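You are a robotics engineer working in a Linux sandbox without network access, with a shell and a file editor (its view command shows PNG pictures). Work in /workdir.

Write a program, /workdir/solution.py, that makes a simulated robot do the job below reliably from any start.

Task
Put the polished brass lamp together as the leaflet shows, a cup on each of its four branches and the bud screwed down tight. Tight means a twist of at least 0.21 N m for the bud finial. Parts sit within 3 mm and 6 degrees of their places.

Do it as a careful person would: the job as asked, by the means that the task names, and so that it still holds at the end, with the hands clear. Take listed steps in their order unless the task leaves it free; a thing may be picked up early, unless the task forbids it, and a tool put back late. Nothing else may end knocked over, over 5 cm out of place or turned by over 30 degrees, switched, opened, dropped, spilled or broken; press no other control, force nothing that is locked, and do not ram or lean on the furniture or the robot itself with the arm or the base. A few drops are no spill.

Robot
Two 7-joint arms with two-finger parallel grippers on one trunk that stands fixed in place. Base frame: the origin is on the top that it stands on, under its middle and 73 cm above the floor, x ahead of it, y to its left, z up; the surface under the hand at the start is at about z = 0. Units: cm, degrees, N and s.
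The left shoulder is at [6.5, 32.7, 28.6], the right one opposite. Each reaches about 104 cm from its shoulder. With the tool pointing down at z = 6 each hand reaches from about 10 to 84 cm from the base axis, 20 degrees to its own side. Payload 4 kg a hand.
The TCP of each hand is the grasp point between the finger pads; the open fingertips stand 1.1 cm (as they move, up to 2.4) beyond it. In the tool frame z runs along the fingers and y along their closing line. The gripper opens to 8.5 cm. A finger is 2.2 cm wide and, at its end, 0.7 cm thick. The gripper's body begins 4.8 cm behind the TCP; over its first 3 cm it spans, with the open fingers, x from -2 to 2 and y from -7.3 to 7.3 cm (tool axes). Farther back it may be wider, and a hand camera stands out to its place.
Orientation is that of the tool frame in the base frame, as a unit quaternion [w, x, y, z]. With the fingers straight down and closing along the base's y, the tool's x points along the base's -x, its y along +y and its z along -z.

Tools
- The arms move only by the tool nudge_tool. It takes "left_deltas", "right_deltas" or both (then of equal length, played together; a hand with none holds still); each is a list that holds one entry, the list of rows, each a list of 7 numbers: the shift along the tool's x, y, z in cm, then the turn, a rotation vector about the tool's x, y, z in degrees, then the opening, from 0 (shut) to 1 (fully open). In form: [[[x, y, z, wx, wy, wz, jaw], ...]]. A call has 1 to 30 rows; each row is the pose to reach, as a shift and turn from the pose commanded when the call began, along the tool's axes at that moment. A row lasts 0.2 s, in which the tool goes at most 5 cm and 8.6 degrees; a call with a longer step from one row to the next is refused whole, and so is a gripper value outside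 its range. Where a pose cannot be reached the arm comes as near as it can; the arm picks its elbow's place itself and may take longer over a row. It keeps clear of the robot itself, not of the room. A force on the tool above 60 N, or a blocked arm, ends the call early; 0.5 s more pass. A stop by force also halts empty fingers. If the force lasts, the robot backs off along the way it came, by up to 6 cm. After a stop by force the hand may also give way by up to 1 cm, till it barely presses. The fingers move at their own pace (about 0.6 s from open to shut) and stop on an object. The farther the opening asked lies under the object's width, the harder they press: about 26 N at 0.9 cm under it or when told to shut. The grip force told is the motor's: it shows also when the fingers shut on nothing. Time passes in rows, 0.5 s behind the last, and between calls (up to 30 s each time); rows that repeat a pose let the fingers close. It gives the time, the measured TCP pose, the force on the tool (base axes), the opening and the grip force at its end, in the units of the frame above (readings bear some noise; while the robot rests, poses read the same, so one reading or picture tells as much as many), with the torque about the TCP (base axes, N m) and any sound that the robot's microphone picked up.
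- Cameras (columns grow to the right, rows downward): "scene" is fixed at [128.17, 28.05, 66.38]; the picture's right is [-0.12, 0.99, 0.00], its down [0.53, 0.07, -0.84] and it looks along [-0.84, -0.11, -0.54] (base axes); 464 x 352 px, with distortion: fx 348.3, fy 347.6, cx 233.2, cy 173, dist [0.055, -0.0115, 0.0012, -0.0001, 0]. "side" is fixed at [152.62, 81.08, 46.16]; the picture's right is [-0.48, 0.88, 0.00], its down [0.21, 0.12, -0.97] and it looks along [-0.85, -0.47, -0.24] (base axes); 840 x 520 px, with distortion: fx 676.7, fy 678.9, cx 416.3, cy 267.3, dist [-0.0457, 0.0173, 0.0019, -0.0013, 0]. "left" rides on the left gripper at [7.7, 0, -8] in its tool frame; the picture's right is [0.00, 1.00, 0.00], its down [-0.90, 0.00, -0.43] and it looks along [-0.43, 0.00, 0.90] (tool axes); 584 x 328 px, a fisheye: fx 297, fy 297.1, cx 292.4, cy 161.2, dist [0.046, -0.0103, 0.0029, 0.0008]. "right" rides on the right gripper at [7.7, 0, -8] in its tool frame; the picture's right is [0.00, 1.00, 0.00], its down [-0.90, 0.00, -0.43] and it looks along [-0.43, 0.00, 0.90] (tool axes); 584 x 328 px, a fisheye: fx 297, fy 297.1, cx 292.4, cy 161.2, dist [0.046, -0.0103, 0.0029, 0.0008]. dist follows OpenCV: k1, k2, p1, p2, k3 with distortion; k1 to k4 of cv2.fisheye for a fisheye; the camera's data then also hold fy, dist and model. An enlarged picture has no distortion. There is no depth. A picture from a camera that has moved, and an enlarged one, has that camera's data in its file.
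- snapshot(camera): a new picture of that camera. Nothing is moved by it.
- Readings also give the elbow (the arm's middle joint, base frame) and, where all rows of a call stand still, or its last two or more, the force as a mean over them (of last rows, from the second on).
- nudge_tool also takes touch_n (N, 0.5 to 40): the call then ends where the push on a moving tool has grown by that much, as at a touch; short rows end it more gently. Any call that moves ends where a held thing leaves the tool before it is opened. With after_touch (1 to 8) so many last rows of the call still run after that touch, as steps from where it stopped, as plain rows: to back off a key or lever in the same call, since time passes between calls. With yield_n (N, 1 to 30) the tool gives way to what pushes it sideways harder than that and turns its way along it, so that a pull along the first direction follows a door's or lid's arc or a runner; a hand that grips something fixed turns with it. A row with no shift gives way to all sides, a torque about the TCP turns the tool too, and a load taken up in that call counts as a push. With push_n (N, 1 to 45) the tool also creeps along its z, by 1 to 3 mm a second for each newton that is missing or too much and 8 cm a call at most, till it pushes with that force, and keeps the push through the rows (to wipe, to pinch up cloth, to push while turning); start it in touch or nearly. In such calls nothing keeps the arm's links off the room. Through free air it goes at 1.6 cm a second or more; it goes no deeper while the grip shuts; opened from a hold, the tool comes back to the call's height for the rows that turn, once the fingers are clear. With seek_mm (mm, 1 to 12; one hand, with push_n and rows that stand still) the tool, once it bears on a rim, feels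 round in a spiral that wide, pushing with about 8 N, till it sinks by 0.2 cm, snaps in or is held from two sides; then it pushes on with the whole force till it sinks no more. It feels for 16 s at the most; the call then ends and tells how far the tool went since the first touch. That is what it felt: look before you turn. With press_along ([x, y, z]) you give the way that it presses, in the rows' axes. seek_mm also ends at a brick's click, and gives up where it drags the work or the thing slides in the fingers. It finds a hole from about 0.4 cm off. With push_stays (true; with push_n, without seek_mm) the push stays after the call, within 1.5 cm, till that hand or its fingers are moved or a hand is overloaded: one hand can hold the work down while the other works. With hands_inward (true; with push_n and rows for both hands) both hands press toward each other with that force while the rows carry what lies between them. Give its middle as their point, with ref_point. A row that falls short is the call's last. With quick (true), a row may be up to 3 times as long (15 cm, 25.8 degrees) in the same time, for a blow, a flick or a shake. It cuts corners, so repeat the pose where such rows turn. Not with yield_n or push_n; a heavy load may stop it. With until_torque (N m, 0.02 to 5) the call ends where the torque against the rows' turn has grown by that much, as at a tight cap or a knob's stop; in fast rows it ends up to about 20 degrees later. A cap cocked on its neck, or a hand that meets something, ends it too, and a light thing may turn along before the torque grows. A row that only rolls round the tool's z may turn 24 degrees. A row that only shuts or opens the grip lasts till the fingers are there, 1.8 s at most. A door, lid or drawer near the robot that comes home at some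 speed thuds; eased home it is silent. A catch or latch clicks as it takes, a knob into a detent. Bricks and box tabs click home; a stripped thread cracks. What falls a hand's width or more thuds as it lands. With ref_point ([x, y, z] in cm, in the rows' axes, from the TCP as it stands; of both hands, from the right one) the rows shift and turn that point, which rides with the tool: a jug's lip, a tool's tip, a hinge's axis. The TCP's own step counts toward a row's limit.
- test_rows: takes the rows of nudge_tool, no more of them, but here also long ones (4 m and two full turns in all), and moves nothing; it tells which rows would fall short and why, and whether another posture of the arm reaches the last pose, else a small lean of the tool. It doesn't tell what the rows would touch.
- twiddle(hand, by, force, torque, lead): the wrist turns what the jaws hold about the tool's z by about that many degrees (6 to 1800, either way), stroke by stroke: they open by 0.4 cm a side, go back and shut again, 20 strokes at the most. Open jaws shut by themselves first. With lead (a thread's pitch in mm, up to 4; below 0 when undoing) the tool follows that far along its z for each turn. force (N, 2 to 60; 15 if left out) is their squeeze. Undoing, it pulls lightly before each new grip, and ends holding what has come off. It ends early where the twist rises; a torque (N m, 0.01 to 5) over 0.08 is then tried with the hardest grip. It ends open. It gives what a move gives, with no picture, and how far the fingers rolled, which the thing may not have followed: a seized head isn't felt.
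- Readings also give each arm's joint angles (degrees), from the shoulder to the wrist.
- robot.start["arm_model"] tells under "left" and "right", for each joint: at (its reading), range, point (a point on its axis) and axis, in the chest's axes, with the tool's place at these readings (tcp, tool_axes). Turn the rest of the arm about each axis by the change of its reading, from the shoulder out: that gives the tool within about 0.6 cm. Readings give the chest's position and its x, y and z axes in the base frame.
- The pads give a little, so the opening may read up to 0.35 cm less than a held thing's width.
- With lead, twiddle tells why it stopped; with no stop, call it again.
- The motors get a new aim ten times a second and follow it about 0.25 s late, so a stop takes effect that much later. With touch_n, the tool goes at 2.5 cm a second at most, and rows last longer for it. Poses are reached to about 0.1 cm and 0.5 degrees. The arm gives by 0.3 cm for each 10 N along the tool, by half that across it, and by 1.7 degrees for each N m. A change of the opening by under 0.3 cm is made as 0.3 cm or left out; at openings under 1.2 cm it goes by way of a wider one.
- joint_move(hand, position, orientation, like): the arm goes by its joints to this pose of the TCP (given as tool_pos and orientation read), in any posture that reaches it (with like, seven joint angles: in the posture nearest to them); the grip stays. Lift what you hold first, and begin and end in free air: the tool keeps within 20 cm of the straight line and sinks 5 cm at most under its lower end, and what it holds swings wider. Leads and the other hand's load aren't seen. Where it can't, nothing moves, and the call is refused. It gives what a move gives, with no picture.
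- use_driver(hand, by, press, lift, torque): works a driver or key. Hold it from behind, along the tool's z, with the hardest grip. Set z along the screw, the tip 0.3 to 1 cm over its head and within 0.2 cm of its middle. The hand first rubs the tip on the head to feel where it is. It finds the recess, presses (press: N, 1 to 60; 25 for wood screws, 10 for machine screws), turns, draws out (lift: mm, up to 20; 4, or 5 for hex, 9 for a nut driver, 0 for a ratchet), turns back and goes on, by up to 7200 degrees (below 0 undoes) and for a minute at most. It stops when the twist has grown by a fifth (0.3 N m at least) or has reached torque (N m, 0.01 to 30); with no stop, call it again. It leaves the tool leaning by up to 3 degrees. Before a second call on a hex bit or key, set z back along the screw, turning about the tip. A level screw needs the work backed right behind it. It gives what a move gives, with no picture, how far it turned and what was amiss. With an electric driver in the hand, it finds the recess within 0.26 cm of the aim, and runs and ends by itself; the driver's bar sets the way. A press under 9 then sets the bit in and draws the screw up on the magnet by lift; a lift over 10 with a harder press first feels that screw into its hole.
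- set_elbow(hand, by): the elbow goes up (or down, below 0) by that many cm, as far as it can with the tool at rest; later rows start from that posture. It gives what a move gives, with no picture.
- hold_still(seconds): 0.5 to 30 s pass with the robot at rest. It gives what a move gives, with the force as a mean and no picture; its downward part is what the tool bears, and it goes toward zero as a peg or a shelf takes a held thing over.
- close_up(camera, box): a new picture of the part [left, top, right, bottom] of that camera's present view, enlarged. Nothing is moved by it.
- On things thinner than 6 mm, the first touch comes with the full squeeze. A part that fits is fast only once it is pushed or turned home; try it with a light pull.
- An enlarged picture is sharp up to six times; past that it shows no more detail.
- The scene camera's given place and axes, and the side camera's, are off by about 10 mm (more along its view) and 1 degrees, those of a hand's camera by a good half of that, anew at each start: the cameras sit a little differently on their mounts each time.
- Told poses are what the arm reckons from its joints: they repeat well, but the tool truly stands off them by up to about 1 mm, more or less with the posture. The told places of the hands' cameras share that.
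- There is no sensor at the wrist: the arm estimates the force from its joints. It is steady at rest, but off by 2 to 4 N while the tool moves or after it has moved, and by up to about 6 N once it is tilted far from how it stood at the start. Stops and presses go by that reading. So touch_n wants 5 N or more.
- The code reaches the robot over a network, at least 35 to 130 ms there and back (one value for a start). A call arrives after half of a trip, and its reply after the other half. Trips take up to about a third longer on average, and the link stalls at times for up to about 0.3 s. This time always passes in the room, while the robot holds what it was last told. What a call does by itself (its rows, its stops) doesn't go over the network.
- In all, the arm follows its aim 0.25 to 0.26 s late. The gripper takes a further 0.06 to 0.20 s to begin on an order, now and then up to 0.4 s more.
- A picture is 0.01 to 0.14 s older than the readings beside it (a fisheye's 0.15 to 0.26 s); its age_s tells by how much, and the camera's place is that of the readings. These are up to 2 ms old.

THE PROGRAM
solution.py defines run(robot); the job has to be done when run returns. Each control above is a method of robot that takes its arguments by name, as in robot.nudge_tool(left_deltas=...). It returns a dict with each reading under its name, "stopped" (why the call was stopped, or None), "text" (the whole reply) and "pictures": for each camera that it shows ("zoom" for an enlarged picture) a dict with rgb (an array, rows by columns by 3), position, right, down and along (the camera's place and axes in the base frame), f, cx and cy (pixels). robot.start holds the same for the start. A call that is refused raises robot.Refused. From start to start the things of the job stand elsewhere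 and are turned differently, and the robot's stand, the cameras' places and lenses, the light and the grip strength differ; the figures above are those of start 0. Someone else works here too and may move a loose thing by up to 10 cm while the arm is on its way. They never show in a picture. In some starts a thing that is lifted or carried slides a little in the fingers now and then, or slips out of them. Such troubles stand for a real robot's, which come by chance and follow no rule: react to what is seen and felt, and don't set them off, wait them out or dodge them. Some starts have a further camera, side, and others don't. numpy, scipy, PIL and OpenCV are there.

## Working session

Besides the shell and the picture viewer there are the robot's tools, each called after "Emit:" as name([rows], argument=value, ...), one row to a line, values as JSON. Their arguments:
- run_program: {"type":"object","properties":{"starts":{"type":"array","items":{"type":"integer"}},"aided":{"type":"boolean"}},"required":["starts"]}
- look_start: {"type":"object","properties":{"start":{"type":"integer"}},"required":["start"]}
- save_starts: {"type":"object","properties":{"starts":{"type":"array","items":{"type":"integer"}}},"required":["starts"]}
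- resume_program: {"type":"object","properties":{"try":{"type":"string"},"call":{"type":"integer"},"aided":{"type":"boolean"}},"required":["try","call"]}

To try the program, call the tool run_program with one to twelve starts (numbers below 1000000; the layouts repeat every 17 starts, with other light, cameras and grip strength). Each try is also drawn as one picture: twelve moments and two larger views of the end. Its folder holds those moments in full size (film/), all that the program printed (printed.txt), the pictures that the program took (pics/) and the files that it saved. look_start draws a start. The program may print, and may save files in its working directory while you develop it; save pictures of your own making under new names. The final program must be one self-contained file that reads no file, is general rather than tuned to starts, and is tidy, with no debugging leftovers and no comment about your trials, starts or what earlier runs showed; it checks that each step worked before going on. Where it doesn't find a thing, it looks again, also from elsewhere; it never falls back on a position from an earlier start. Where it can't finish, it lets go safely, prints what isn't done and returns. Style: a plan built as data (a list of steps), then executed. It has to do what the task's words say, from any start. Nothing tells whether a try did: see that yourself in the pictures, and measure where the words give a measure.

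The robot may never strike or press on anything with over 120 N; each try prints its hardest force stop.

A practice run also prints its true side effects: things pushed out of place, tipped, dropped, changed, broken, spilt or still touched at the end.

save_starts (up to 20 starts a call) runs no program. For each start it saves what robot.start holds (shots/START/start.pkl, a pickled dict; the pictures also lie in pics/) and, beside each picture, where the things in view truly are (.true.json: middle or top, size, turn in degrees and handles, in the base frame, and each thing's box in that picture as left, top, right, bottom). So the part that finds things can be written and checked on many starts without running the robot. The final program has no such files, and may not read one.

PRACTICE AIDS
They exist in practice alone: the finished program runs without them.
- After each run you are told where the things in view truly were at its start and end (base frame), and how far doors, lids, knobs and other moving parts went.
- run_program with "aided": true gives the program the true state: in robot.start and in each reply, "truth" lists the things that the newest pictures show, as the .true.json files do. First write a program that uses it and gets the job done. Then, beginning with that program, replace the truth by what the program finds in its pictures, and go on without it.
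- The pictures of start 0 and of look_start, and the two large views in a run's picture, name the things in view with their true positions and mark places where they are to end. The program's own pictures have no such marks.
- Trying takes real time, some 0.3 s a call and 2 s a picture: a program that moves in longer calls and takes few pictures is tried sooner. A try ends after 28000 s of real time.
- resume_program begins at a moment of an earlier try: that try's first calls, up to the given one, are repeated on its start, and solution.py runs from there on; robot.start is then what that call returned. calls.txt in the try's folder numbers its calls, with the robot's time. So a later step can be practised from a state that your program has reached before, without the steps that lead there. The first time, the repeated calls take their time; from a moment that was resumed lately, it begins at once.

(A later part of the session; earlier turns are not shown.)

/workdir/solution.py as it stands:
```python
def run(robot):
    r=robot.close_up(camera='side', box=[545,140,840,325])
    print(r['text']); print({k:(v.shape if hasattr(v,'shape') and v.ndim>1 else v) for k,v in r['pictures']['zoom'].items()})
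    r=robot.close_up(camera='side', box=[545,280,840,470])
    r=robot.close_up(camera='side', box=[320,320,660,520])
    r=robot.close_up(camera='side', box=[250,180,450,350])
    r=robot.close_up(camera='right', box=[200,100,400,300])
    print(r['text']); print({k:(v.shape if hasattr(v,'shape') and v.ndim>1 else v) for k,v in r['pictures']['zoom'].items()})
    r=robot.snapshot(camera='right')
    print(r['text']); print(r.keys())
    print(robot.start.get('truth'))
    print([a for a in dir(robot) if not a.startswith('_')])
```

Emit:
run_program(starts=[5], aided=true)

```text
start 5: the program ran to its end; ended at 1 s after 6 calls; force stops 0; side effects: none; picture: runs/002_start5/film.png
truly, at the start (base frame, cm): lamp foot middle [20.9, -5.6, 10.1], turned 163.0 degrees; stout lamp stem middle [38.9, -24.4, 2.8], turned -134.0 degrees; branch hub middle [31.0, -26.0, 1.9], turned -90.0 degrees; slim lamp stem middle [12.6, -25.2, 1.2], turned -85.0 degrees; crown dish middle [40.4, -46.0, 2.0], turned 114.0 degrees; lamp branch middle [20.8, 29.0, 2.7], turned 144.0 degrees; lamp branch middle [34.5, 36.9, 1.1], turned -110.0 degrees; lamp branch middle [11.9, 13.4, 0.9], turned -41.0 degrees; lamp branch middle [22.4, 14.3, 3.3], turned 177.0 degrees; wick cup middle [29.0, -35.5, 2.2], turned -90.0 degrees; wick cup middle [26.7, -46.5, 2.2], turned 87.0 degrees; wick cup middle [19.8, -33.3, 2.2], turned -29.0 degrees; wick cup middle [18.0, -45.3, 2.2], turned -176.0 degrees; bud finial middle [48.7, -36.9, 1.2], turned 16.0 degrees; brass lamp leaflet middle [59.9, -36.4, 13.3], turned -90.0 degrees; lamp parts board middle [30.5, -35.0, 0.4], turned -90.0 degrees
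truly, at the end (base frame, cm): lamp foot middle [20.9, -5.6, 10.1], turned 163.0 degrees; stout lamp stem middle [38.9, -24.4, 2.8], turned -134.0 degrees; branch hub middle [31.0, -26.0, 1.9], turned -90.0 degrees; slim lamp stem middle [12.6, -25.2, 1.2], turned -85.0 degrees; crown dish middle [40.4, -46.0, 2.0], turned 114.0 degrees; lamp branch middle [20.8, 29.0, 2.7], turned 144.0 degrees; lamp branch middle [34.5, 36.9, 1.1], turned -110.0 degrees; lamp branch middle [11.9, 13.4, 0.9], turned -41.0 degrees; lamp branch middle [22.4, 14.3, 3.3], turned 177.0 degrees; wick cup middle [29.0, -35.5, 2.2], turned -90.0 degrees; wick cup middle [26.7, -46.5, 2.2], turned 87.0 degrees; wick cup middle [19.8, -33.3, 2.2], turned -29.0 degrees; wick cup middle [18.0, -45.3, 2.2], turned -176.0 degrees; bud finial middle [48.7, -36.9, 1.2], turned 16.0 degrees; brass lamp leaflet middle [59.9, -36.4, 13.3], turned -90.0 degrees; lamp parts board middle [30.5, -35.0, 0.4], turned -90.0 degrees
times; it has an f, cx and cy of its own
{'position': array([ 32.73, -47.88,  43.76]), 'right': array([0.0065, 1.    , 0.002 ]), 'down': array([ 0.9021, -0.0067,  0.4315]), 'along': array([ 0.4315, -0.001 , -0.9021]), 'f': 782.3, 'cx': 267.8, 'cy': 173.0, 'age_s': 0.232, 'rgb': (584, 584, 3)}
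taken
dict_keys(['stopped', 'text', 'taken', 'truth', 'pictures'])
[{'name': 'lamp foot', 'centre': [20.9, -5.6, 10.1], 'size': [13.6, 13.6, 20.2], 'yaw': 163.0, 'tilt': 0, 'foot_top_z': [0.0, 20.2]}, {'name': 'stout lamp stem', 'centre': [38.9, -24.4, 2.8], 'size': [4.3, 4.3, 4.0], 'yaw': -134.0, 'tilt': 0, 'foot_top_z': [0.8, 4.8]}, {'name': 'branch hub', 'centre': [31.0, -26.0, 1.9], 'size': [6.0, 6.0, 2.2], 'yaw': -90.0, 'tilt': 0, 'foot_top_z': [0.8, 3.0]}, {'name': 'slim lamp stem', 'centre': [12.6, -25.2, 1.2], 'size': [2.6, 2.6, 5.0], 'yaw': -85.0, 'tilt': 88, 'foot_top_z': [-0.6, 2.9]}, {'name': 'crown dish', 'centre': [40.4, -46.0, 2.0], 'size': [8.6, 8.6, 2.4], 'yaw': 114.0, 'tilt': 0, 'foot_top_z': [0.8, 3.2]}, {'name': 'lamp branch', 'centre': [20.8, 29.0, 2.7], 'size': [8.7, 1.8, 5.2], 'yaw': 144.0, 'tilt': 11, 'foot_top_z': [-0.8, 6.1]}, {'name': 'lamp branch', 'centre': [34.5, 36.9, 1.1], 'size': [8.7, 1.8, 5.2], 'yaw': -110.0, 'tilt': 90, 'foot_top_z': [-0.5, 2.7]}, {'name': 'lamp branch', 'centre': [11.9, 13.4, 0.9], 'size': [8.7, 1.8, 5.2], 'yaw': -41.0, 'tilt': 95, 'foot_top_z': [-0.7, 2.5]}, {'name': 'lamp branch', 'centre': [22.4, 14.3, 3.3], 'size': [8.7, 1.8, 5.2], 'yaw': 177.0, 'tilt': 1, 'foot_top_z': [0.6, 6.0]}, {'name': 'wick cup', 'centre': [29.0, -35.5, 2.2], 'size': [4.4, 4.2, 2.8], 'yaw': -90.0, 'tilt': 0, 'foot_top_z': [0.8, 3.6]}, {'name': 'wick cup', 'centre': [26.7, -46.5, 2.2], 'size': [4.4, 4.2, 2.8], 'yaw': 87.0, 'tilt': 0, 'foot_top_z': [0.8, 3.6]}, {'name': 'wick cup', 'centre': [19.8, -33.3, 2.2], 'size': [4.4, 4.2, 2.8], 'yaw': -29.0, 'tilt': 0, 'foot_top_z': [0.8, 3.6]}, {'name': 'wick cup', 'centre': [18.0, -45.3, 2.2], 'size': [4.4, 4.2, 2.8], 'yaw': -176.0, 'tilt': 0, 'foot_top_z': [0.8, 3.6]}, {'name': 'bud finial', 'centre':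 [48.7, -36.9, 1.2], 'size': [3.1, 3.1, 5.2], 'yaw': 16.0, 'tilt': 106, 'foot_top_z': [-1.5, 4.0]}, {'name': 'brass lamp leaflet', 'centre': [59.9, -36.4, 13.3], 'size': [42.0, 19.3, 26.5], 'yaw': -90.0, 'tilt': 0, 'foot_top_z': [0.0, 26.5]}, {'name': 'lamp parts board', 'centre': [30.5, -35.0, 0.4], 'size': [26.0, 28.0, 0.8], 'yaw': -90.0, 'tilt': 0, 'foot_top_z': [0.0, 0.8]}]
['Refused', 'start']
```

```bash
cd /workdir; ls -R runs/002_start5; cat runs/002_start5/printed.txt | head -8 | cut -c1-600; cat runs/002_start5/calls.txt
```

```text
runs/002_start5:
calls.txt
film
film.png
pics
printed.txt
solution.py

runs/002_start5/film:
00_0s.png
01_0s.png
02_0s.png
03_0s.png
04_0s.png
05_0s.png
06_1s.png
07_1s.png
08_1s.png
09_1s.png
10_1s.png
11_1s.png

runs/002_start5/pics:
000_left.json
000_left.png
000_right.json
000_right.png
000_scene.json
000_scene.png
000_side.json
000_side.png
001_zoom.json
001_zoom.png
002_zoom.json
002_zoom.png
003_zoom.json
003_zoom.png
004_zoom.json
004_zoom.png
005_zoom.json
005_zoom.png
006_right.json
006_right.png
2.76 times; it has an f, cx and cy of its own
{'position': array([  3.49, -99.48,  41.79]), 'right': array([ 0.9562, -0.2926,  0.    ]), 'down': array([-0.0963, -0.3148, -0.9443]), 'along': array([ 0.2763,  0.9029, -0.3292]), 'f': 1856.5, 'cx': -355.9, 'cy': 359.1, 'age_s': 0.04, 'rgb': (519, 840, 3)}
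2.63 times; it has an f, cx and cy of its own
{'position': array([ 32.73, -47.88,  43.76]), 'right': array([0.0065, 1.    , 0.002 ]), 'down': array([ 0.9021, -0.0067,  0.4315]), 'along': array([ 0.4315, -0.001 , -0.9021]), 'f': 782.3, 'cx': 267.8, 'cy': 173.0, 'age_s': 0.232, 'rgb': (584, 584, 3)}
taken
dict_keys(['stopped', 'text', 'taken', 'truth', 'pictures'])
[{'name': 'lamp foot', 'centre': [20.9, -5.6, 10.1], 'size': [13.6, 13.6, 20.2], 'yaw': 163.0, 'tilt': 0, 'foot_top_z': [0.0, 20.2]}, {'name': 'stout lamp stem', 'centre': [38.9, -24.4, 2.8], 'size': [4.3, 4.3, 4.0], 'yaw': -134.0, 'tilt': 0, 'foot_top_z': [0.8, 4.8]}, {'name': 'branch hub', 'centre': [31.0, -26.0, 1.9], 'size': [6.0, 6.0, 2.2], 'yaw': -90.0, 'tilt': 0, 'foot_top_z': [0.8, 3.0]}, {'name': 'slim lamp stem', 'centre': [12.6, -25.2, 1.2], 'size': [2.6, 2.6, 5.0], 'yaw': -85.0, 'tilt': 88, 'foot_top_z': [-0.6, 2.9]}, {'name': 'crown dish', 'centre': [40.4, -46.0, 2.0], 'size': [8.
['Refused', 'start']
1 0.1 s close_up
2 0.2 s close_up
3 0.3 s close_up
4 0.4 s close_up
5 0.5 s close_up
6 0.6 s snapshot
```

View /workdir/runs/002_start5/pics/001_zoom.png

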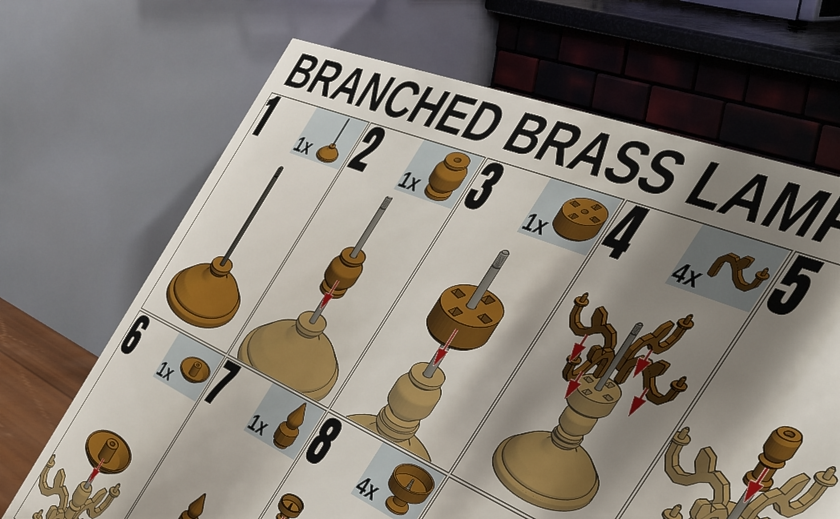

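View /workdir/runs/002_start5/pics/002_zoom.png

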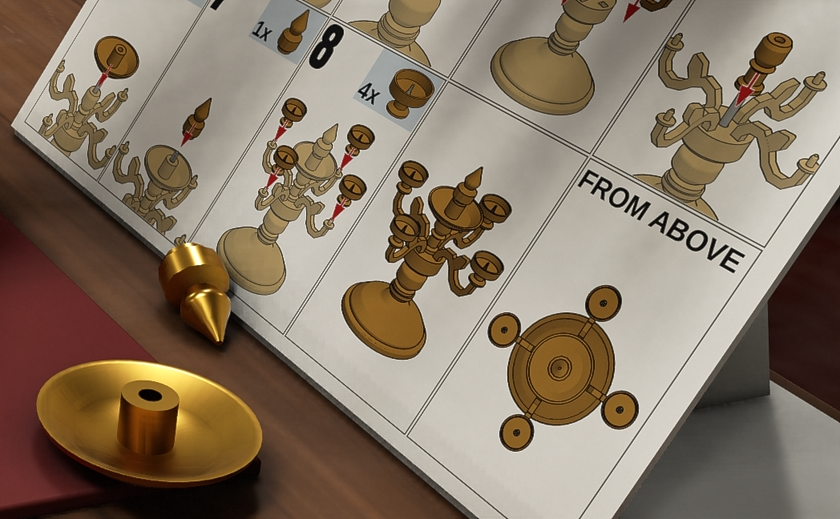

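View /workdir/runs/002_start5/pics/003_zoom.png

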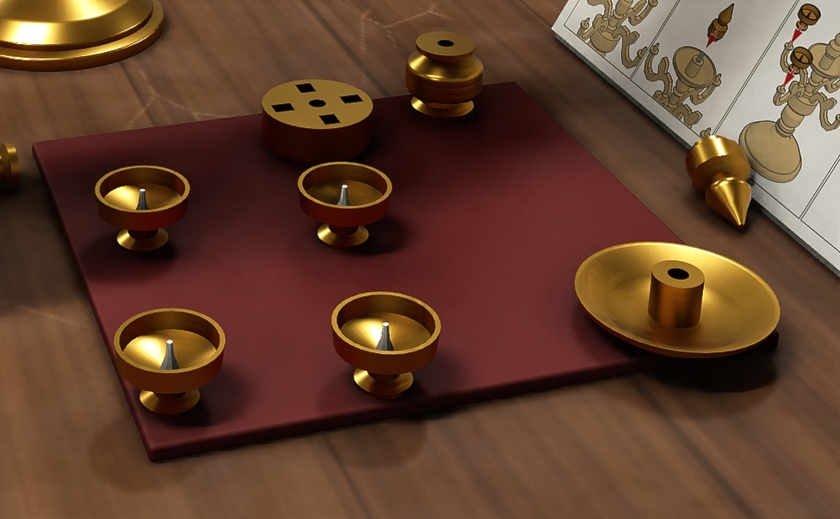

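View /workdir/runs/002_start5/pics/004_zoom.png

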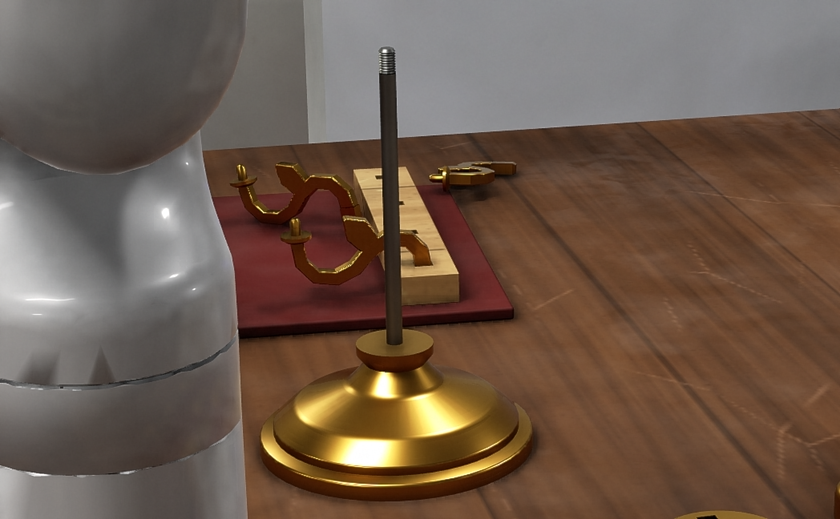

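View /workdir/runs/002_start5/film.png

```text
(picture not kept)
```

```bash
cd /workdir; mkdir -p src; cat > src/explib.py <<'E'
import numpy as np, time, os, sys, pickle
from scipy.spatial.transform import Rotation as Rot
A=np.array
def unit(v): v=A(v,float); return v/np.linalg.norm(v)
def T(R,p):
    M=np.eye(4); M[:3,:3]=R; M[:3,3]=p; return M
def rv(v): return Rot.from_rotvec(np.radians(v)).as_matrix()
def down(yaw,tilt=0):
    # yaw: heading of the camera side (tool x); tilt>0: fingers point toward the heading
    R=A([[1,0,0],[0,-1,0],[0,0,-1.]])
    return rv([0,0,yaw])@R@rv([0,tilt,0])
CAM=T(A([[0,1,0],[-.9033,0,-.429],[-.429,0,.9033]]).T,[7.7,0,-8])
class H:
    def __init__(s,robot,side):
        s.r=robot; s.side=side; s.jaw=1; s.upd(robot.start)
    def upd(s,r):
        q=r[s.side+'_orientation']; s.T=T(Rot.from_quat([*q[1:],q[0]]).as_matrix(),r[s.side+'_tool_pos']); s.last=r; s.q=A(r[s.side+'_joint angles'])
    def rows(s,G,jaw=None,step=4.5,ang=8):
        D=np.linalg.inv(s.T)@G; w=np.degrees(Rot.from_matrix(D[:3,:3]).as_rotvec())
        n=int(max(1,np.ceil(np.linalg.norm(D[:3,3])/step),np.ceil(np.linalg.norm(w)/ang)))
        return [[*(D[:3,3]*k/n),*(w*k/n),s.jaw if jaw is None else jaw] for k in range(1,n+1)]
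    def go(s,G,jaw=None,step=4.5,ang=8,hold=1,**kw):
        if jaw is not None: s.jaw=jaw
        while True:
            rows=s.rows(G,None,step,ang); more=len(rows)>28; rows=rows[:28]
            if not more: rows+=[rows[-1]]*hold
            r=s.r.nudge_tool(**{s.side+'_deltas':[[[float(x) for x in w] for w in rows]]},**kw); s.upd(r)
            if r['stopped'] or not more: break
        D=np.linalg.inv(G)@s.T
        print(s.side,'at',s.T[:3,3],'err',D[:3,3].round(2),np.degrees(Rot.from_matrix(D[:3,:3]).as_rotvec()).round(2),'q',s.q,'F',r[s.side+'_wrist_force'],'w',r[s.side+'_grip_width'],r['stopped'] or '')
        return r
    def view(s,target,yaw,pitch,dist):
        # camera looks at target; pitch = angle of the view from straight down, toward -heading
        R=down(yaw,25.4-pitch); C=T(R,[0,0,0])@CAM
        return T(R,A(target)-dist*C[:3,2]-C[:3,3])
    def zoom(s,target,size):
        c=s.r.start['pictures'][s.side]; C=s.T@CAM; p=C[:3,:3].T@(A(target)-C[:3,3])
        r=np.hypot(*p[:2]); th=np.arctan2(r,p[2]); k=c['dist']; td=th*(1+k[0]*th**2+k[1]*th**4+k[2]*th**6+k[3]*th**8)
        u=c['cx']+c['f']*td*p[0]/max(r,1e-9); v=c['cy']+c['f']*td*p[1]/max(r,1e-9); h=size/2/np.linalg.norm(p)*c['f']
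        return s.r.close_up(camera=s.side,box=[int(max(0,u-h)),int(max(0,v-h)),int(min(584,u+h)),int(min(328,v+h))])
E
cat > w/e1.py <<'E'
def run(robot):
    print(os.getcwd(), os.cpu_count(), os.listdir('.'), os.path.exists('/workdir/src'))
    t=time.time()
    R=H(robot,'right'); L=H(robot,'left')
    r=L.go(T(down(180),[35,20,35])); print(r['text']); print(list(r['pictures']), time.time()-t)
    for yaw,tgt in [(180,[22,22,0]),(120,[24,28,0]),(240,[24,28,0])]:
        L.go(L.view(tgt,yaw,10,36)); robot.snapshot(camera='left'); print(time.time()-t)
        L.zoom(tgt,32); print(time.time()-t)
    L.go(L.view([34.5,36.9,1.1],180,0,22)); L.zoom([34.5,36.9,1.1],11)
    for yaw,tgt in [(180,[30,-35,0]),(120,[30,-35,0]),(90,[30,-35,0])]:
        R.go(R.view(tgt,yaw,10,38)); robot.snapshot(camera='right'); print(time.time()-t)
        R.zoom(tgt,32); print(time.time()-t)
    print(robot.test_rows(right_deltas=[[[0,0,-80,0,0,0,1]]])['text'])
    print(robot.test_rows(right_deltas=[[[0,0,0,0,0,300,1]]]))
E
cat src/explib.py w/e1.py > solution.py
```

```text
(no output)
```

Emit:
run_program(starts=[5])

```text
start 5: the program ran to its end; ended at 23 s after 23 calls; force stops 0; side effects: none; picture: runs/003_start5/film.png
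truly, at the start (base frame, cm): lamp foot middle [20.9, -5.6, 10.1], turned 163.0 degrees; stout lamp stem middle [38.9, -24.4, 2.8], turned -134.0 degrees; branch hub middle [31.0, -26.0, 1.9], turned -90.0 degrees; slim lamp stem middle [12.6, -25.2, 1.2], turned -85.0 degrees; crown dish middle [40.4, -46.0, 2.0], turned 114.0 degrees; lamp branch middle [20.8, 29.0, 2.7], turned 144.0 degrees; lamp branch middle [34.5, 36.9, 1.1], turned -110.0 degrees; lamp branch middle [11.9, 13.4, 0.9], turned -41.0 degrees; lamp branch middle [22.4, 14.3, 3.3], turned 177.0 degrees; wick cup middle [29.0, -35.5, 2.2], turned -90.0 degrees; wick cup middle [26.7, -46.5, 2.2], turned 87.0 degrees; wick cup middle [19.8, -33.3, 2.2], turned -29.0 degrees; wick cup middle [18.0, -45.3, 2.2], turned -176.0 degrees; bud finial middle [48.7, -36.9, 1.2], turned 16.0 degrees; brass lamp leaflet middle [59.9, -36.4, 13.3], turned -90.0 degrees; lamp parts board middle [30.5, -35.0, 0.4], turned -90.0 degrees
truly, at the end (base frame, cm): lamp foot middle [20.9, -5.6, 10.1], turned 163.0 degrees; stout lamp stem middle [38.9, -24.4, 2.8], turned -134.0 degrees; branch hub middle [31.0, -26.0, 1.9], turned -90.0 degrees; slim lamp stem middle [12.6, -25.2, 1.2], turned -85.0 degrees; crown dish middle [40.4, -46.0, 2.0], turned 114.0 degrees; lamp branch middle [20.8, 29.0, 2.7], turned 144.0 degrees; lamp branch middle [34.5, 36.9, 1.1], turned -110.0 degrees; lamp branch middle [11.9, 13.4, 0.9], turned -41.0 degrees; lamp branch middle [22.4, 14.3, 3.3], turned 177.0 degrees; wick cup middle [29.0, -35.5, 2.2], turned -90.0 degrees; wick cup middle [26.7, -46.5, 2.2], turned 87.0 degrees; wick cup middle [19.8, -33.3, 2.2], turned -29.0 degrees; wick cup middle [18.0, -45.3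, 2.2], turned -176.0 degrees; bud finial middle [48.7, -36.9, 1.2], turned 16.0 degrees; branch board middle [23.1, 23.6, 1.3], turned 177.0 degrees; lamp parts board middle [30.5, -35.0, 0.4], turned -90.0 degrees
t_wrist_torque: [0.04, -0.06, -0.01]
left_grip_width: 8.52
left_grasp_force: 0.0
left_joint angles: [27.0, 0.8, 3.2, 97.8, -0.1, 81.4, 156.2]
left_elbow: [6.77, 33.21, 70.7]
right_tool_pos: [40.38, -47.94, 35.73]
right_orientation: [0.0, 0.003, 1.0, 0.001]
right_wrist_force: [-0.3, 0.1, 0.1]
right_wrist_torque: [0.0, -0.05, -0.03]
right_grip_width: 8.52
right_grasp_force: 0.0
right_joint angles: [10.1, 9.4, 41.0, 88.9, -6.3, 84.1, -149.1]
right_elbow: [13.3, -32.39, 70.0]
left joints allow a turn about the tool's z of: [10.0, -330.0]
chest position: [-0.01, -0.02, 28.57]
chest axes: [[1.0, 0.0, 0.0], [0.0, 1.0, 0.0], [0.0, 0.0, 1.0]]
[] 1.8293728828430176
left at [20.99 22.04 25.68] err [0.05 0.04 0.03] [ 0.   -0.23 -0.  ] q [ 26.8  -2.8   1.6 121.4  -6.6  75.3 157.3] F [-0.3, 0.4, -2.5] w 8.52 
3.641077756881714
4.366922616958618
left at [23.61 28.79 25.69] err [-0.07  0.06 -0.02] [0.26 0.08 0.36] q [119.6 -27.1  67.  124.1  24.9  84.8 175.6] F [0.9, 0.4, -2.8] w 8.52 
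7.840473175048828
8.425238847732544
left at [23.52 27.12 25.72] err [ 0.05 -0.02 -0.01] [ 0.28 -0.14 -0.44] q [ 73.8 -23.4  55.6 127.7   4.4  68.3  96.9] F [-1.1, -0.2, -1.1] w 8.52 
12.134296417236328
12.715490341186523
left at [38.11 36.89 12.49] err [-0.11 -0.01  0.04] [-0.27  0.14  0.17] q [133.7 -55.4 110.7 103.3  40.8  85.1 141.3] F [0.4, 0.3, -2.5] w 8.52 
right at [ 28.66 -34.97  27.63] err [0.03 0.03 0.04] [ 0.14 -0.11 -0.21] q [  25.3    2.7   30.6  112.3    0.2   80.6 -174.3] F [-1.6, 0.8, 2.9] w 8.52 
17.489943981170654
18.073650121688843
right at [ 29.41 -33.96  27.66] err [-0.1   0.01 -0.02] [ 0.09 -0.06  0.08] q [  58.1   34.2  113.1  116.1  -30.2   95.8 -175.2] F [-0.2, 0.9, 2.2] w 8.52 
21.036126375198364
21.64418363571167
right at [ 29.99 -33.64  27.73] err [ 0.07 -0.01 -0.05] [-0.27  0.29  0.21] q [  43.2   53.2  129.9  120.1  -37.2  113.9 -175.2] F [-1.3, 0.6, 2.5] w 8.52 
23.503334045410156
24.074761152267456
right hand would fall short: row 1 (row 1: joint 6, 7 at its end (1 is at the shoulder); short by 76.6 cm and 0.0 degrees; no clear posture reaches the last pose from here)
{'stopped': None, 'text': 'right hand would fall short: row 1 (row 1: joint 6, 7 at its end (1 is at the shoulder); short by 0.2 cm and 294.0 degrees; another posture of the arm reaches the last pose)', 'right hand would fall short': 'row 1 (row 1: joint 6, 7 at its end (1 is at the shoulder); short by 0.2 cm and 294.0 degrees; another posture of the arm reaches the last pose)', 'pictures': {}}
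```

```bash
cd /workdir; head -3 runs/003_start5/printed.txt | cut -c1-300; ls runs/003_start5/pics/*.png; cat > w/mont.py <<'E'
import sys, cv2, numpy as np
# mont.py out cols cellw files...
out,cols,w=sys.argv[1],int(sys.argv[2]),int(sys.argv[3])
ims=[]
for f in sys.argv[4:]:
    im=cv2.imread(f); h=int(im.shape[0]*w/im.shape[1]); im=cv2.resize(im,(w,h),interpolation=cv2.INTER_AREA if w<im.shape[1] else cv2.INTER_CUBIC)
    cv2.putText(im,f.split('/')[-1][:-4],(4,14),0,.45,(255,255,0),1); ims.append(im)
rows=[]
for k in range(0,len(ims),cols):
    r=ims[k:k+cols]; H=max(i.shape[0] for i in r)
    r=[np.vstack([i,np.zeros((H-i.shape[0],w,3),np.uint8)]) for i in r]+[np.zeros((H,w,3),np.uint8)]*(cols-len(r))
    rows.append(np.hstack(r))
cv2.imwrite(out,np.vstack(rows))
E
python3 w/mont.py w/m.png 3 584 runs/003_start5/pics/0*zoom.png runs/003_start5/pics/001*.png runs/003_start5/pics/008*.png
```

```text
/workdir/runs/003_start5 2 ['.link', 'solution.py', 'printed.txt', 'pics'] True
left at [34.95 20.03 35.02] err [ 0.05  0.03 -0.02] [ 0.  0. -0.] q [ 2.700e+01  8.000e-01  3.200e+00  9.780e+01 -1.000e-01  8.140e+01
  1.562e+02] F [0.3, -0.6, -0.4] w 8.52 
runs/003_start5/pics/000_left.png
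runs/003_start5/pics/000_right.png
runs/003_start5/pics/000_scene.png
runs/003_start5/pics/000_side.png
runs/003_start5/pics/003_left.png
runs/003_start5/pics/004_zoom.png
runs/003_start5/pics/007_left.png
runs/003_start5/pics/008_zoom.png
runs/003_start5/pics/010_left.png
runs/003_start5/pics/011_zoom.png
runs/003_start5/pics/014_zoom.png
runs/003_start5/pics/016_right.png
runs/003_start5/pics/017_zoom.png
runs/003_start5/pics/020_right.png
runs/003_start5/pics/021_zoom.png
runs/003_start5/pics/023_right.png
runs/003_start5/pics/024_zoom.png[ WARN:0@0.104] global loadsave.cpp:275 findDecoder imread_('runs/003_start5/pics/001*.png'): can't open/read file: check file path/integrity
Traceback (most recent call last):
  File "/workdir/w/mont.py", line 6, in <module>
    im=cv2.imread(f); h=int(im.shape[0]*w/im.shape[1]); im=cv2.resize(im,(w,h),interpolation=cv2.INTER_AREA if w<im.shape[1] else cv2.INTER_CUBIC)
                            ^^^^^^^^
AttributeError: 'NoneType' object has no attribute 'shape'
```

View /workdir/w/m.png

```text
The path /workdir/w/m.png does not exist. Please provide a valid path.
```

```bash
cd /workdir; python3 w/mont.py w/m.png 3 584 runs/003_start5/pics/0*zoom.png runs/003_start5/pics/003*.png runs/003_start5/pics/016*.png
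```

```text
(no output)
```

View /workdir/w/m.png

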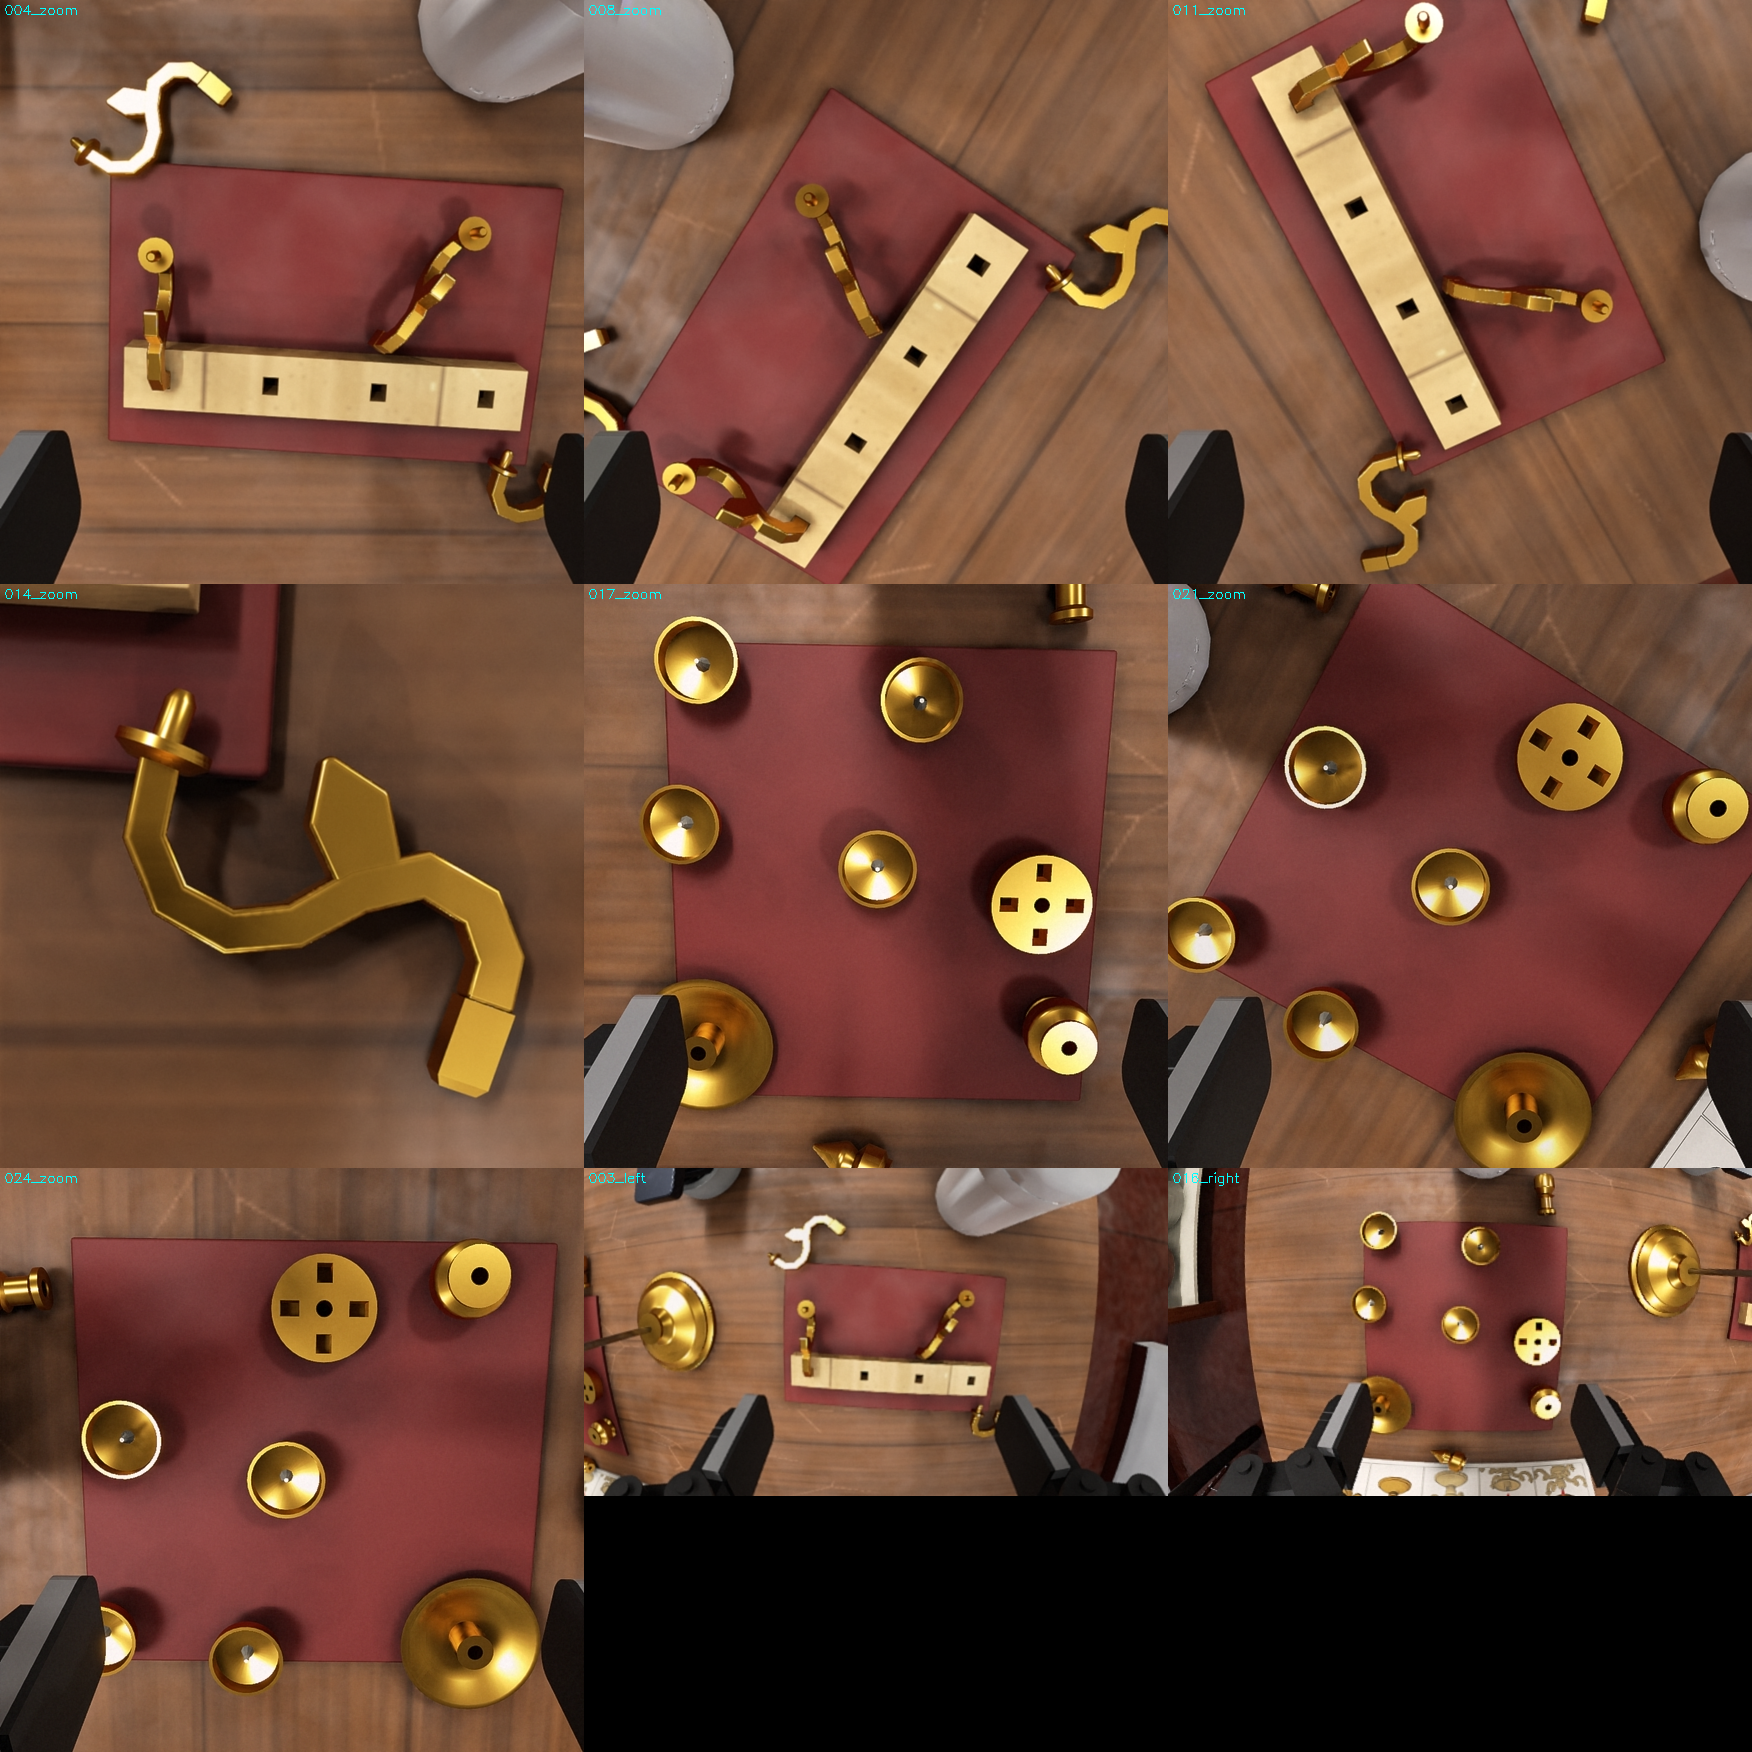

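```bash
cd /workdir; python3 - <<'E'
import pickle, numpy as np
from scipy.spatial.transform import Rotation as Rot
np.set_printoptions(precision=3,suppress=True,linewidth=150)
for st in (0,5,9):
  s=pickle.load(open(f'shots/{st}/start.pkl','rb'))
  for side in ('left','right'):
    m=s['arm_model'][side]; P=np.array(m['point'])+s['chest position']; Ax=np.array(m['axis']); at=np.radians(m['at'])
    # bring to zero posture
    M=np.eye(4); out=[]
    for p,a,q in zip(P,Ax,at):
        out.append((M[:3,:3]@p+M[:3,3], M[:3,:3]@a))
        R=Rot.from_rotvec(-q*a/np.linalg.norm(a)).as_matrix(); X=np.eye(4); X[:3,:3]=R; X[:3,3]=p-R@p; M=M@X
    print(st,side); 
    if st!=9: 
        for p,a in out: print('  ',p,a)
    print('  tcp',M[:3,:3]@(np.array(m['tcp'])+s['chest position'])+M[:3,3], (M[:3,:3]@np.array(m['tool_axes']).T).T.ravel())
E
python3 - <<'E'
import os
for g in ('egl','osmesa'):
    os.system(f"MUJOCO_GL={g} python3 -c \"import mujoco; m=mujoco.MjModel.from_xml_string('<mujoco/>'); r=mujoco.Renderer(m,64,64); print('{g} ok')\" 2>&1 | tail -1")
E
```

```text
0 left
   [ 6.   33.01 15.76] [ 0.  0. -1.]
   [ 5.996 33.547 28.59 ] [-0.  1.  0.]
   [ 6.001 34.181 49.632] [-0.  0.  1.]
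   [ 6.004 33.545 70.66 ] [-0.  1.  0.]
   [ 5.993 32.911 91.5  ] [-0.  0.  1.]
   [  5.993  32.891 102.096] [0. 1. 0.]
   [  5.996  32.874 118.836] [-0. -0.  1.]
  tcp [  5.993  32.873 133.046] [-1.  0. -0. -0. -1. -0. -0. -0.  1.]
0 right
   [  6.   -32.99  15.76] [0. 0. 1.]
   [  6.002 -33.525  28.59 ] [0. 1. 0.]
   [  6.002 -34.17   49.629] [ 0.  0. -1.]
   [  5.998 -33.524  70.666] [0. 1. 0.]
   [  5.992 -32.89   91.512] [-0.  0. -1.]
   [  5.991 -32.877 102.105] [0. 1. 0.]
   [  5.99  -32.857 118.855] [ 0. -0. -1.]
  tcp [  5.992 -32.854 133.055] [-1.  0. -0. -0. -1.  0. -0.  0.  1.]
5 left
   [ 5.99 32.98 15.74] [ 0.  0. -1.]
   [ 5.99  33.513 28.57 ] [0. 1. 0.]
   [ 5.991 34.152 49.612] [ 0. -0.  1.]
   [ 5.983 33.518 70.645] [-0.  1.  0.]
   [ 5.985 32.883 91.493] [-0.  0.  1.]
   [  5.99   32.868 102.086] [-0.  1.  0.]
   [  5.991  32.842 118.826] [-0. -0.  1.]
  tcp [  5.993  32.838 133.036] [-1. -0. -0.  0. -1. -0. -0. -0.  1.]
5 right
   [  5.99 -33.02  15.74] [0. 0. 1.]
   [  5.985 -33.558  28.57 ] [0. 1. 0.]
   [  5.988 -34.19   49.612] [ 0.  0. -1.]
   [  5.994 -33.559  70.651] [0. 1. 0.]
   [  5.996 -32.922  91.489] [ 0.  0. -1.]
   [  5.998 -32.899 102.088] [0. 1. 0.]
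   [  6.    -32.885 118.828] [-0.  0. -1.]
  tcp [  5.998 -32.892 133.038] [-1.  0.  0. -0. -1. -0.  0. -0.  1.]
9 left
  tcp [  6.     32.852 133.044] [-1.  0.  0. -0. -1. -0.  0. -0.  1.]
9 right
  tcp [  6.017 -32.883 133.037] [-1. -0. -0.  0. -1. -0. -0. -0.  1.]
AttributeError: 'NoneType' object has no attribute 'eglQueryString'
AttributeError: 'NoneType' object has no attribute 'glGetError'
```

```bash
cd /workdir; cat >> src/explib.py <<'E'
def Rz(a):
    c,s=np.cos(a),np.sin(a); o=np.zeros_like(c); return np.stack([c,-s,o,s,c,o,o,o,o+1],-1).reshape(*np.shape(a),3,3)
def Ry(a):
    c,s=np.cos(a),np.sin(a); o=np.zeros_like(c); return np.stack([c,o,s,o,o+1,o,-s,o,c],-1).reshape(*np.shape(a),3,3)
SIGN={'left':A([-1,1,1,1,1,1,1]),'right':A([1,1,-1,1,-1,1,-1])}
def ik(side,G):
    S=A([6,33 if side=='left' else -33,28.6]); W=G[:3,3]-30.95*G[:3,2]; d=np.linalg.norm(W-S); n=(W-S)/d; L1,L2=42.07,31.43
    a=(L1**2-L2**2+d*d)/2/d
    if a>=L1: return []
    h=np.sqrt(L1**2-a*a); u=unit(A([0,0,1])-n[2]*n); v=np.cross(n,u); out=[]
    for psi in (0,15,-15,30,-30,50,-50,70,-70):
        E=S+a*n+h*(np.cos(np.radians(psi))*u+np.sin(np.radians(psi))*v)
        z1=unit(E-S); z2=unit(W-E); y=unit(np.cross(z1,z2)); R3=np.column_stack([np.cross(y,z1),y,z1]); q4=np.arccos(z1@z2)
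        Rw=(R3@Ry(q4)).T@G[:3,:3]@np.diag([-1,-1,1])
        def zyz(R,f): return [np.arctan2(f*R[1,2],f*R[0,2]),f*np.arccos(np.clip(R[2,2],-1,1)),np.arctan2(f*R[2,1],-f*R[2,0])]
        for f in (1,-1):
            for g in (1,-1):
                q=np.degrees([*zyz(R3,f),q4,*zyz(Rw,g)])*SIGN[side]
                m=min((A([175,126,175,145,175,117,175])-abs(q)))
                if m>0: out.append((abs(psi)/30+max(0,25-m)/5+abs(q[2])/200+abs(q[4])/200,q))
    return [q for c,q in sorted(out,key=lambda x:x[0])]
def jump(s,G):
    qs=ik(s.side,G); q=Rot.from_matrix(G[:3,:3]).as_quat()
    try: r=s.r.joint_move(hand=s.side,position=[float(x) for x in G[:3,3]],orientation=[float(x) for x in (q[3],*q[:3])],like=[float(x) for x in qs[0]])
    except Exception as e: print('refused',G[:3,3],qs[:1],repr(e)); return None
    s.upd(r); D=np.linalg.inv(G)@s.T
    print(s.side,'jump',s.T[:3,3],'err',D[:3,3].round(2),np.degrees(Rot.from_matrix(D[:3,:3]).as_rotvec()).round(2),'q',s.q,'like',qs[0].round(),r['clock'],r['stopped'] or '')
    return r
H.jump=jump
np.set_printoptions(suppress=True,linewidth=200,precision=3)
LOG=[]
def keep(h,r,tag):
    p=list(r['pictures'].values())[0]; LOG.append(dict(p,tag=tag,side=h.side if h else None,T=h.T.copy() if h else None,q=h.q.copy() if h else None,w=h.last[h.side+'_grip_width'] if h else None))
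def save(): pickle.dump(LOG,open('log.pkl','wb'))
E
cat > w/e2.py <<'E'
def run(robot):
    R=H(robot,'right'); L=H(robot,'left'); t=time.time()
    tr={}
    for x in robot.start['truth']: tr.setdefault(x['name'],[]).append(A(x['centre']))
    L.jump(T(down(-90),[20,55,40]))
    for k,(yaw,pitch,dist) in enumerate([(0,0,40),(0,25,40),(60,0,40),(120,0,40),(-60,0,40),(-120,0,40),(-60,25,40),(60,25,40),(120,25,42),(-120,25,42),(180,20,42),(0,-10,50)]):
        tgt=[30,-35,0]
        if not R.jump(R.view(tgt,yaw,pitch,dist)): continue
        keep(R,robot.snapshot(camera='right'),'wide'); keep(R,R.zoom(tgt,34),'board')
        for n in ('stout lamp stem','branch hub','crown dish','bud finial','wick cup','slim lamp stem'):
            try: keep(R,R.zoom(tr[n][0],max(9,dist/3.1)),n)
            except Exception as e: print(n,e)
        print(time.time()-t)
    save()
E
cat src/explib.py w/e2.py > solution.py
```

```text
(no output)
```

Emit:
run_program(starts=[5], aided=true)

```text
start 5: the program ran to its end; ended at 93 s after 109 calls; force stops 0; side effects: none; picture: runs/004_start5/film.png
truly, at the start (base frame, cm): lamp foot middle [20.9, -5.6, 10.1], turned 163.0 degrees; stout lamp stem middle [38.9, -24.4, 2.8], turned -134.0 degrees; branch hub middle [31.0, -26.0, 1.9], turned -90.0 degrees; slim lamp stem middle [12.6, -25.2, 1.2], turned -85.0 degrees; crown dish middle [40.4, -46.0, 2.0], turned 114.0 degrees; lamp branch middle [20.8, 29.0, 2.7], turned 144.0 degrees; lamp branch middle [34.5, 36.9, 1.1], turned -110.0 degrees; lamp branch middle [11.9, 13.4, 0.9], turned -41.0 degrees; lamp branch middle [22.4, 14.3, 3.3], turned 177.0 degrees; wick cup middle [29.0, -35.5, 2.2], turned -90.0 degrees; wick cup middle [26.7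, -46.5, 2.2], turned 87.0 degrees; wick cup middle [19.8, -33.3, 2.2], turned -29.0 degrees; wick cup middle [18.0, -45.3, 2.2], turned -176.0 degrees; bud finial middle [48.7, -36.9, 1.2], turned 16.0 degrees; brass lamp leaflet middle [59.9, -36.4, 13.3], turned -90.0 degrees; lamp parts board middle [30.5, -35.0, 0.4], turned -90.0 degrees
truly, at the end (base frame, cm): lamp foot middle [20.9, -5.6, 10.1], turned 163.0 degrees; stout lamp stem middle [38.9, -24.4, 2.8], turned -134.0 degrees; branch hub middle [31.0, -26.0, 1.9], turned -90.0 degrees; slim lamp stem middle [12.6, -25.2, 1.2], turned -85.0 degrees; crown dish middle [40.4, -46.0, 2.0], turned 114.0 degrees; lamp branch middle [20.8, 29.0, 2.7], turned 144.0 degrees; lamp branch middle [34.5, 36.9, 1.1], turned -110.0 degrees; lamp branch middle [11.9, 13.4, 0.9], turned -41.0 degrees; lamp branch middle [22.4, 14.3, 3.3], turned 177.0 degrees; wick cup middle [29.0, -35.5, 2.2], turned -90.0 degrees; wick cup middle [26.7, -46.5, 2.2], turned 87.0 degrees; wick cup middle [19.8, -33.3, 2.2], turned -29.0 degrees; wick cup middle [18.0, -45.3, 2.2], turned -176.0 degrees; bud finial middle [48.7, -36.9, 1.2], turned 16.0 degrees; lamp parts board middle [30.5, -35.0, 0.4], turned -90.0 degrees
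left jump [19.94 54.97 39.95] err [0.03 0.06 0.05] [-0.    0.16  0.16] q [-52.8  -7.5   4.3  96.4   0.5  91.1 147.1] like [-58.  -7.  -0.  96.  -0.  91. 148.] 5.0 
right jump [ 26.49 -35.01  29.5 ] err [ 0.02  0.01 -0.02] [-0.22  0.14 -0.05] q [-14.6 -33.9   0.5 135.1  -7.4  54.2  18. ] like [-16. -34.   0. 135.  -8.  54.  19.] 14.1 
14.869570970535278
right jump [ 39.24 -34.96  28.15] err [-0.02 -0.04  0.05] [-0.11  0.06  0.11] q [ -5.7   5.3  -2.4 106.    0.3  68.4   3.2] like [ -3.   5.  -0. 106.  -0.  68.   3.] 17.4 
21.679596424102783
right jump [ 28.27 -38.1   29.44] err [-0.04  0.05  0.02] [ 0.15 -0.09  0.18] q [-45.7  -8.    1.  122.1 -24.9  75.2 115. ] like [-47.  -8.   0. 122. -25.  75. 115.] 24.8 
31.469116687774658
right jump [ 31.77 -38.05  29.48] err [-0.    0.01 -0.01] [-0.07 -0.12 -0.1 ] q [-28.4  10.3  -1.3 103.2 -13.3  88.2 150.1] like [-27.  10.   0. 103. -13.  88. 150.] 28.2 
38.262813329696655
right jump [ 28.21 -32.01  29.43] err [0.02 0.06 0.05] [-0.13 -0.35 -0.34] q [  34.6  -12.2   -2.7  125.1   25.7   72.3 -105.8] like [  39.  -12.    0.  125.   26.   73. -108.] 42.7 
52.497320890426636
right jump [ 31.75 -31.94  29.48] err [ 0.    0.01 -0.01] [-0.05  0.07  0.08] q [  24.4    8.2    4.   105.9   15.3   86.3 -144.3] like [  21.    8.    0.  106.   16.   86. -145.] 46.3 
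59.26152992248535
right jump [ 34.65 -43.03  28.17] err [ 0.02 -0.01  0.03] [ 0.23 -0.    0.16] q [ -7.9   0.8  11.8 110.7  -0.1  68.  -40.5] like [-19.   1.   0. 110.   0.  68. -41.] 53.1 
68.76394414901733
right jump [ 34.63 -26.95  28.16] err [ 0.02 -0.02  0.04] [-0.03  0.11  0.15] q [  7.   -0.1  -4.3 111.7  -0.4  68.1  48.7] like [ 12.  -0.  -0. 112.  -0.  68.  49.] 59.2 
77.9031434059143
right jump [ 24.94 -26.27  30.01] err [-0.02 -0.02 -0.  ] [-0.18 -0.03 -0.25] q [ 20.4 -14.1   1.4 119.7  -0.1  74.3 101.1] like [ 19. -14.  -0. 120.  -0.  74. 101.] 63.5 
85.916259765625
right jump [ 24.97 -43.73  29.98] err [-0.03 -0.01  0.03] [-0.11 -0.2  -0.26] q [-30.8 -11.3  -1.  117.8   0.   73.6 -89.9] like [-29. -11.  -0. 118.   0.  74. -91.] 74.7 
100.00088882446289
right jump [ 22.53 -35.02  30.75] err [ 0.01 -0.02  0.03] [ 0.11 -0.13  0.01] q [ -68.9  -22.2  -39.4  118.2  -11.    84.  -146.2] like [ -70.  -24.  -40.  119.  -12.   84. -145.] 79.0 
108.36725091934204
right jump [ 19.68 -35.01  38.19] err [-0.04  0.01  0.06] [-0.21 -0.02  0.29] q [-72.5 -45.9  10.6 125.4 -27.2  92.9  77. ] like [-78. -45.  10. 125. -28.  95.  82.] 91.8 
123.61564826965332
```

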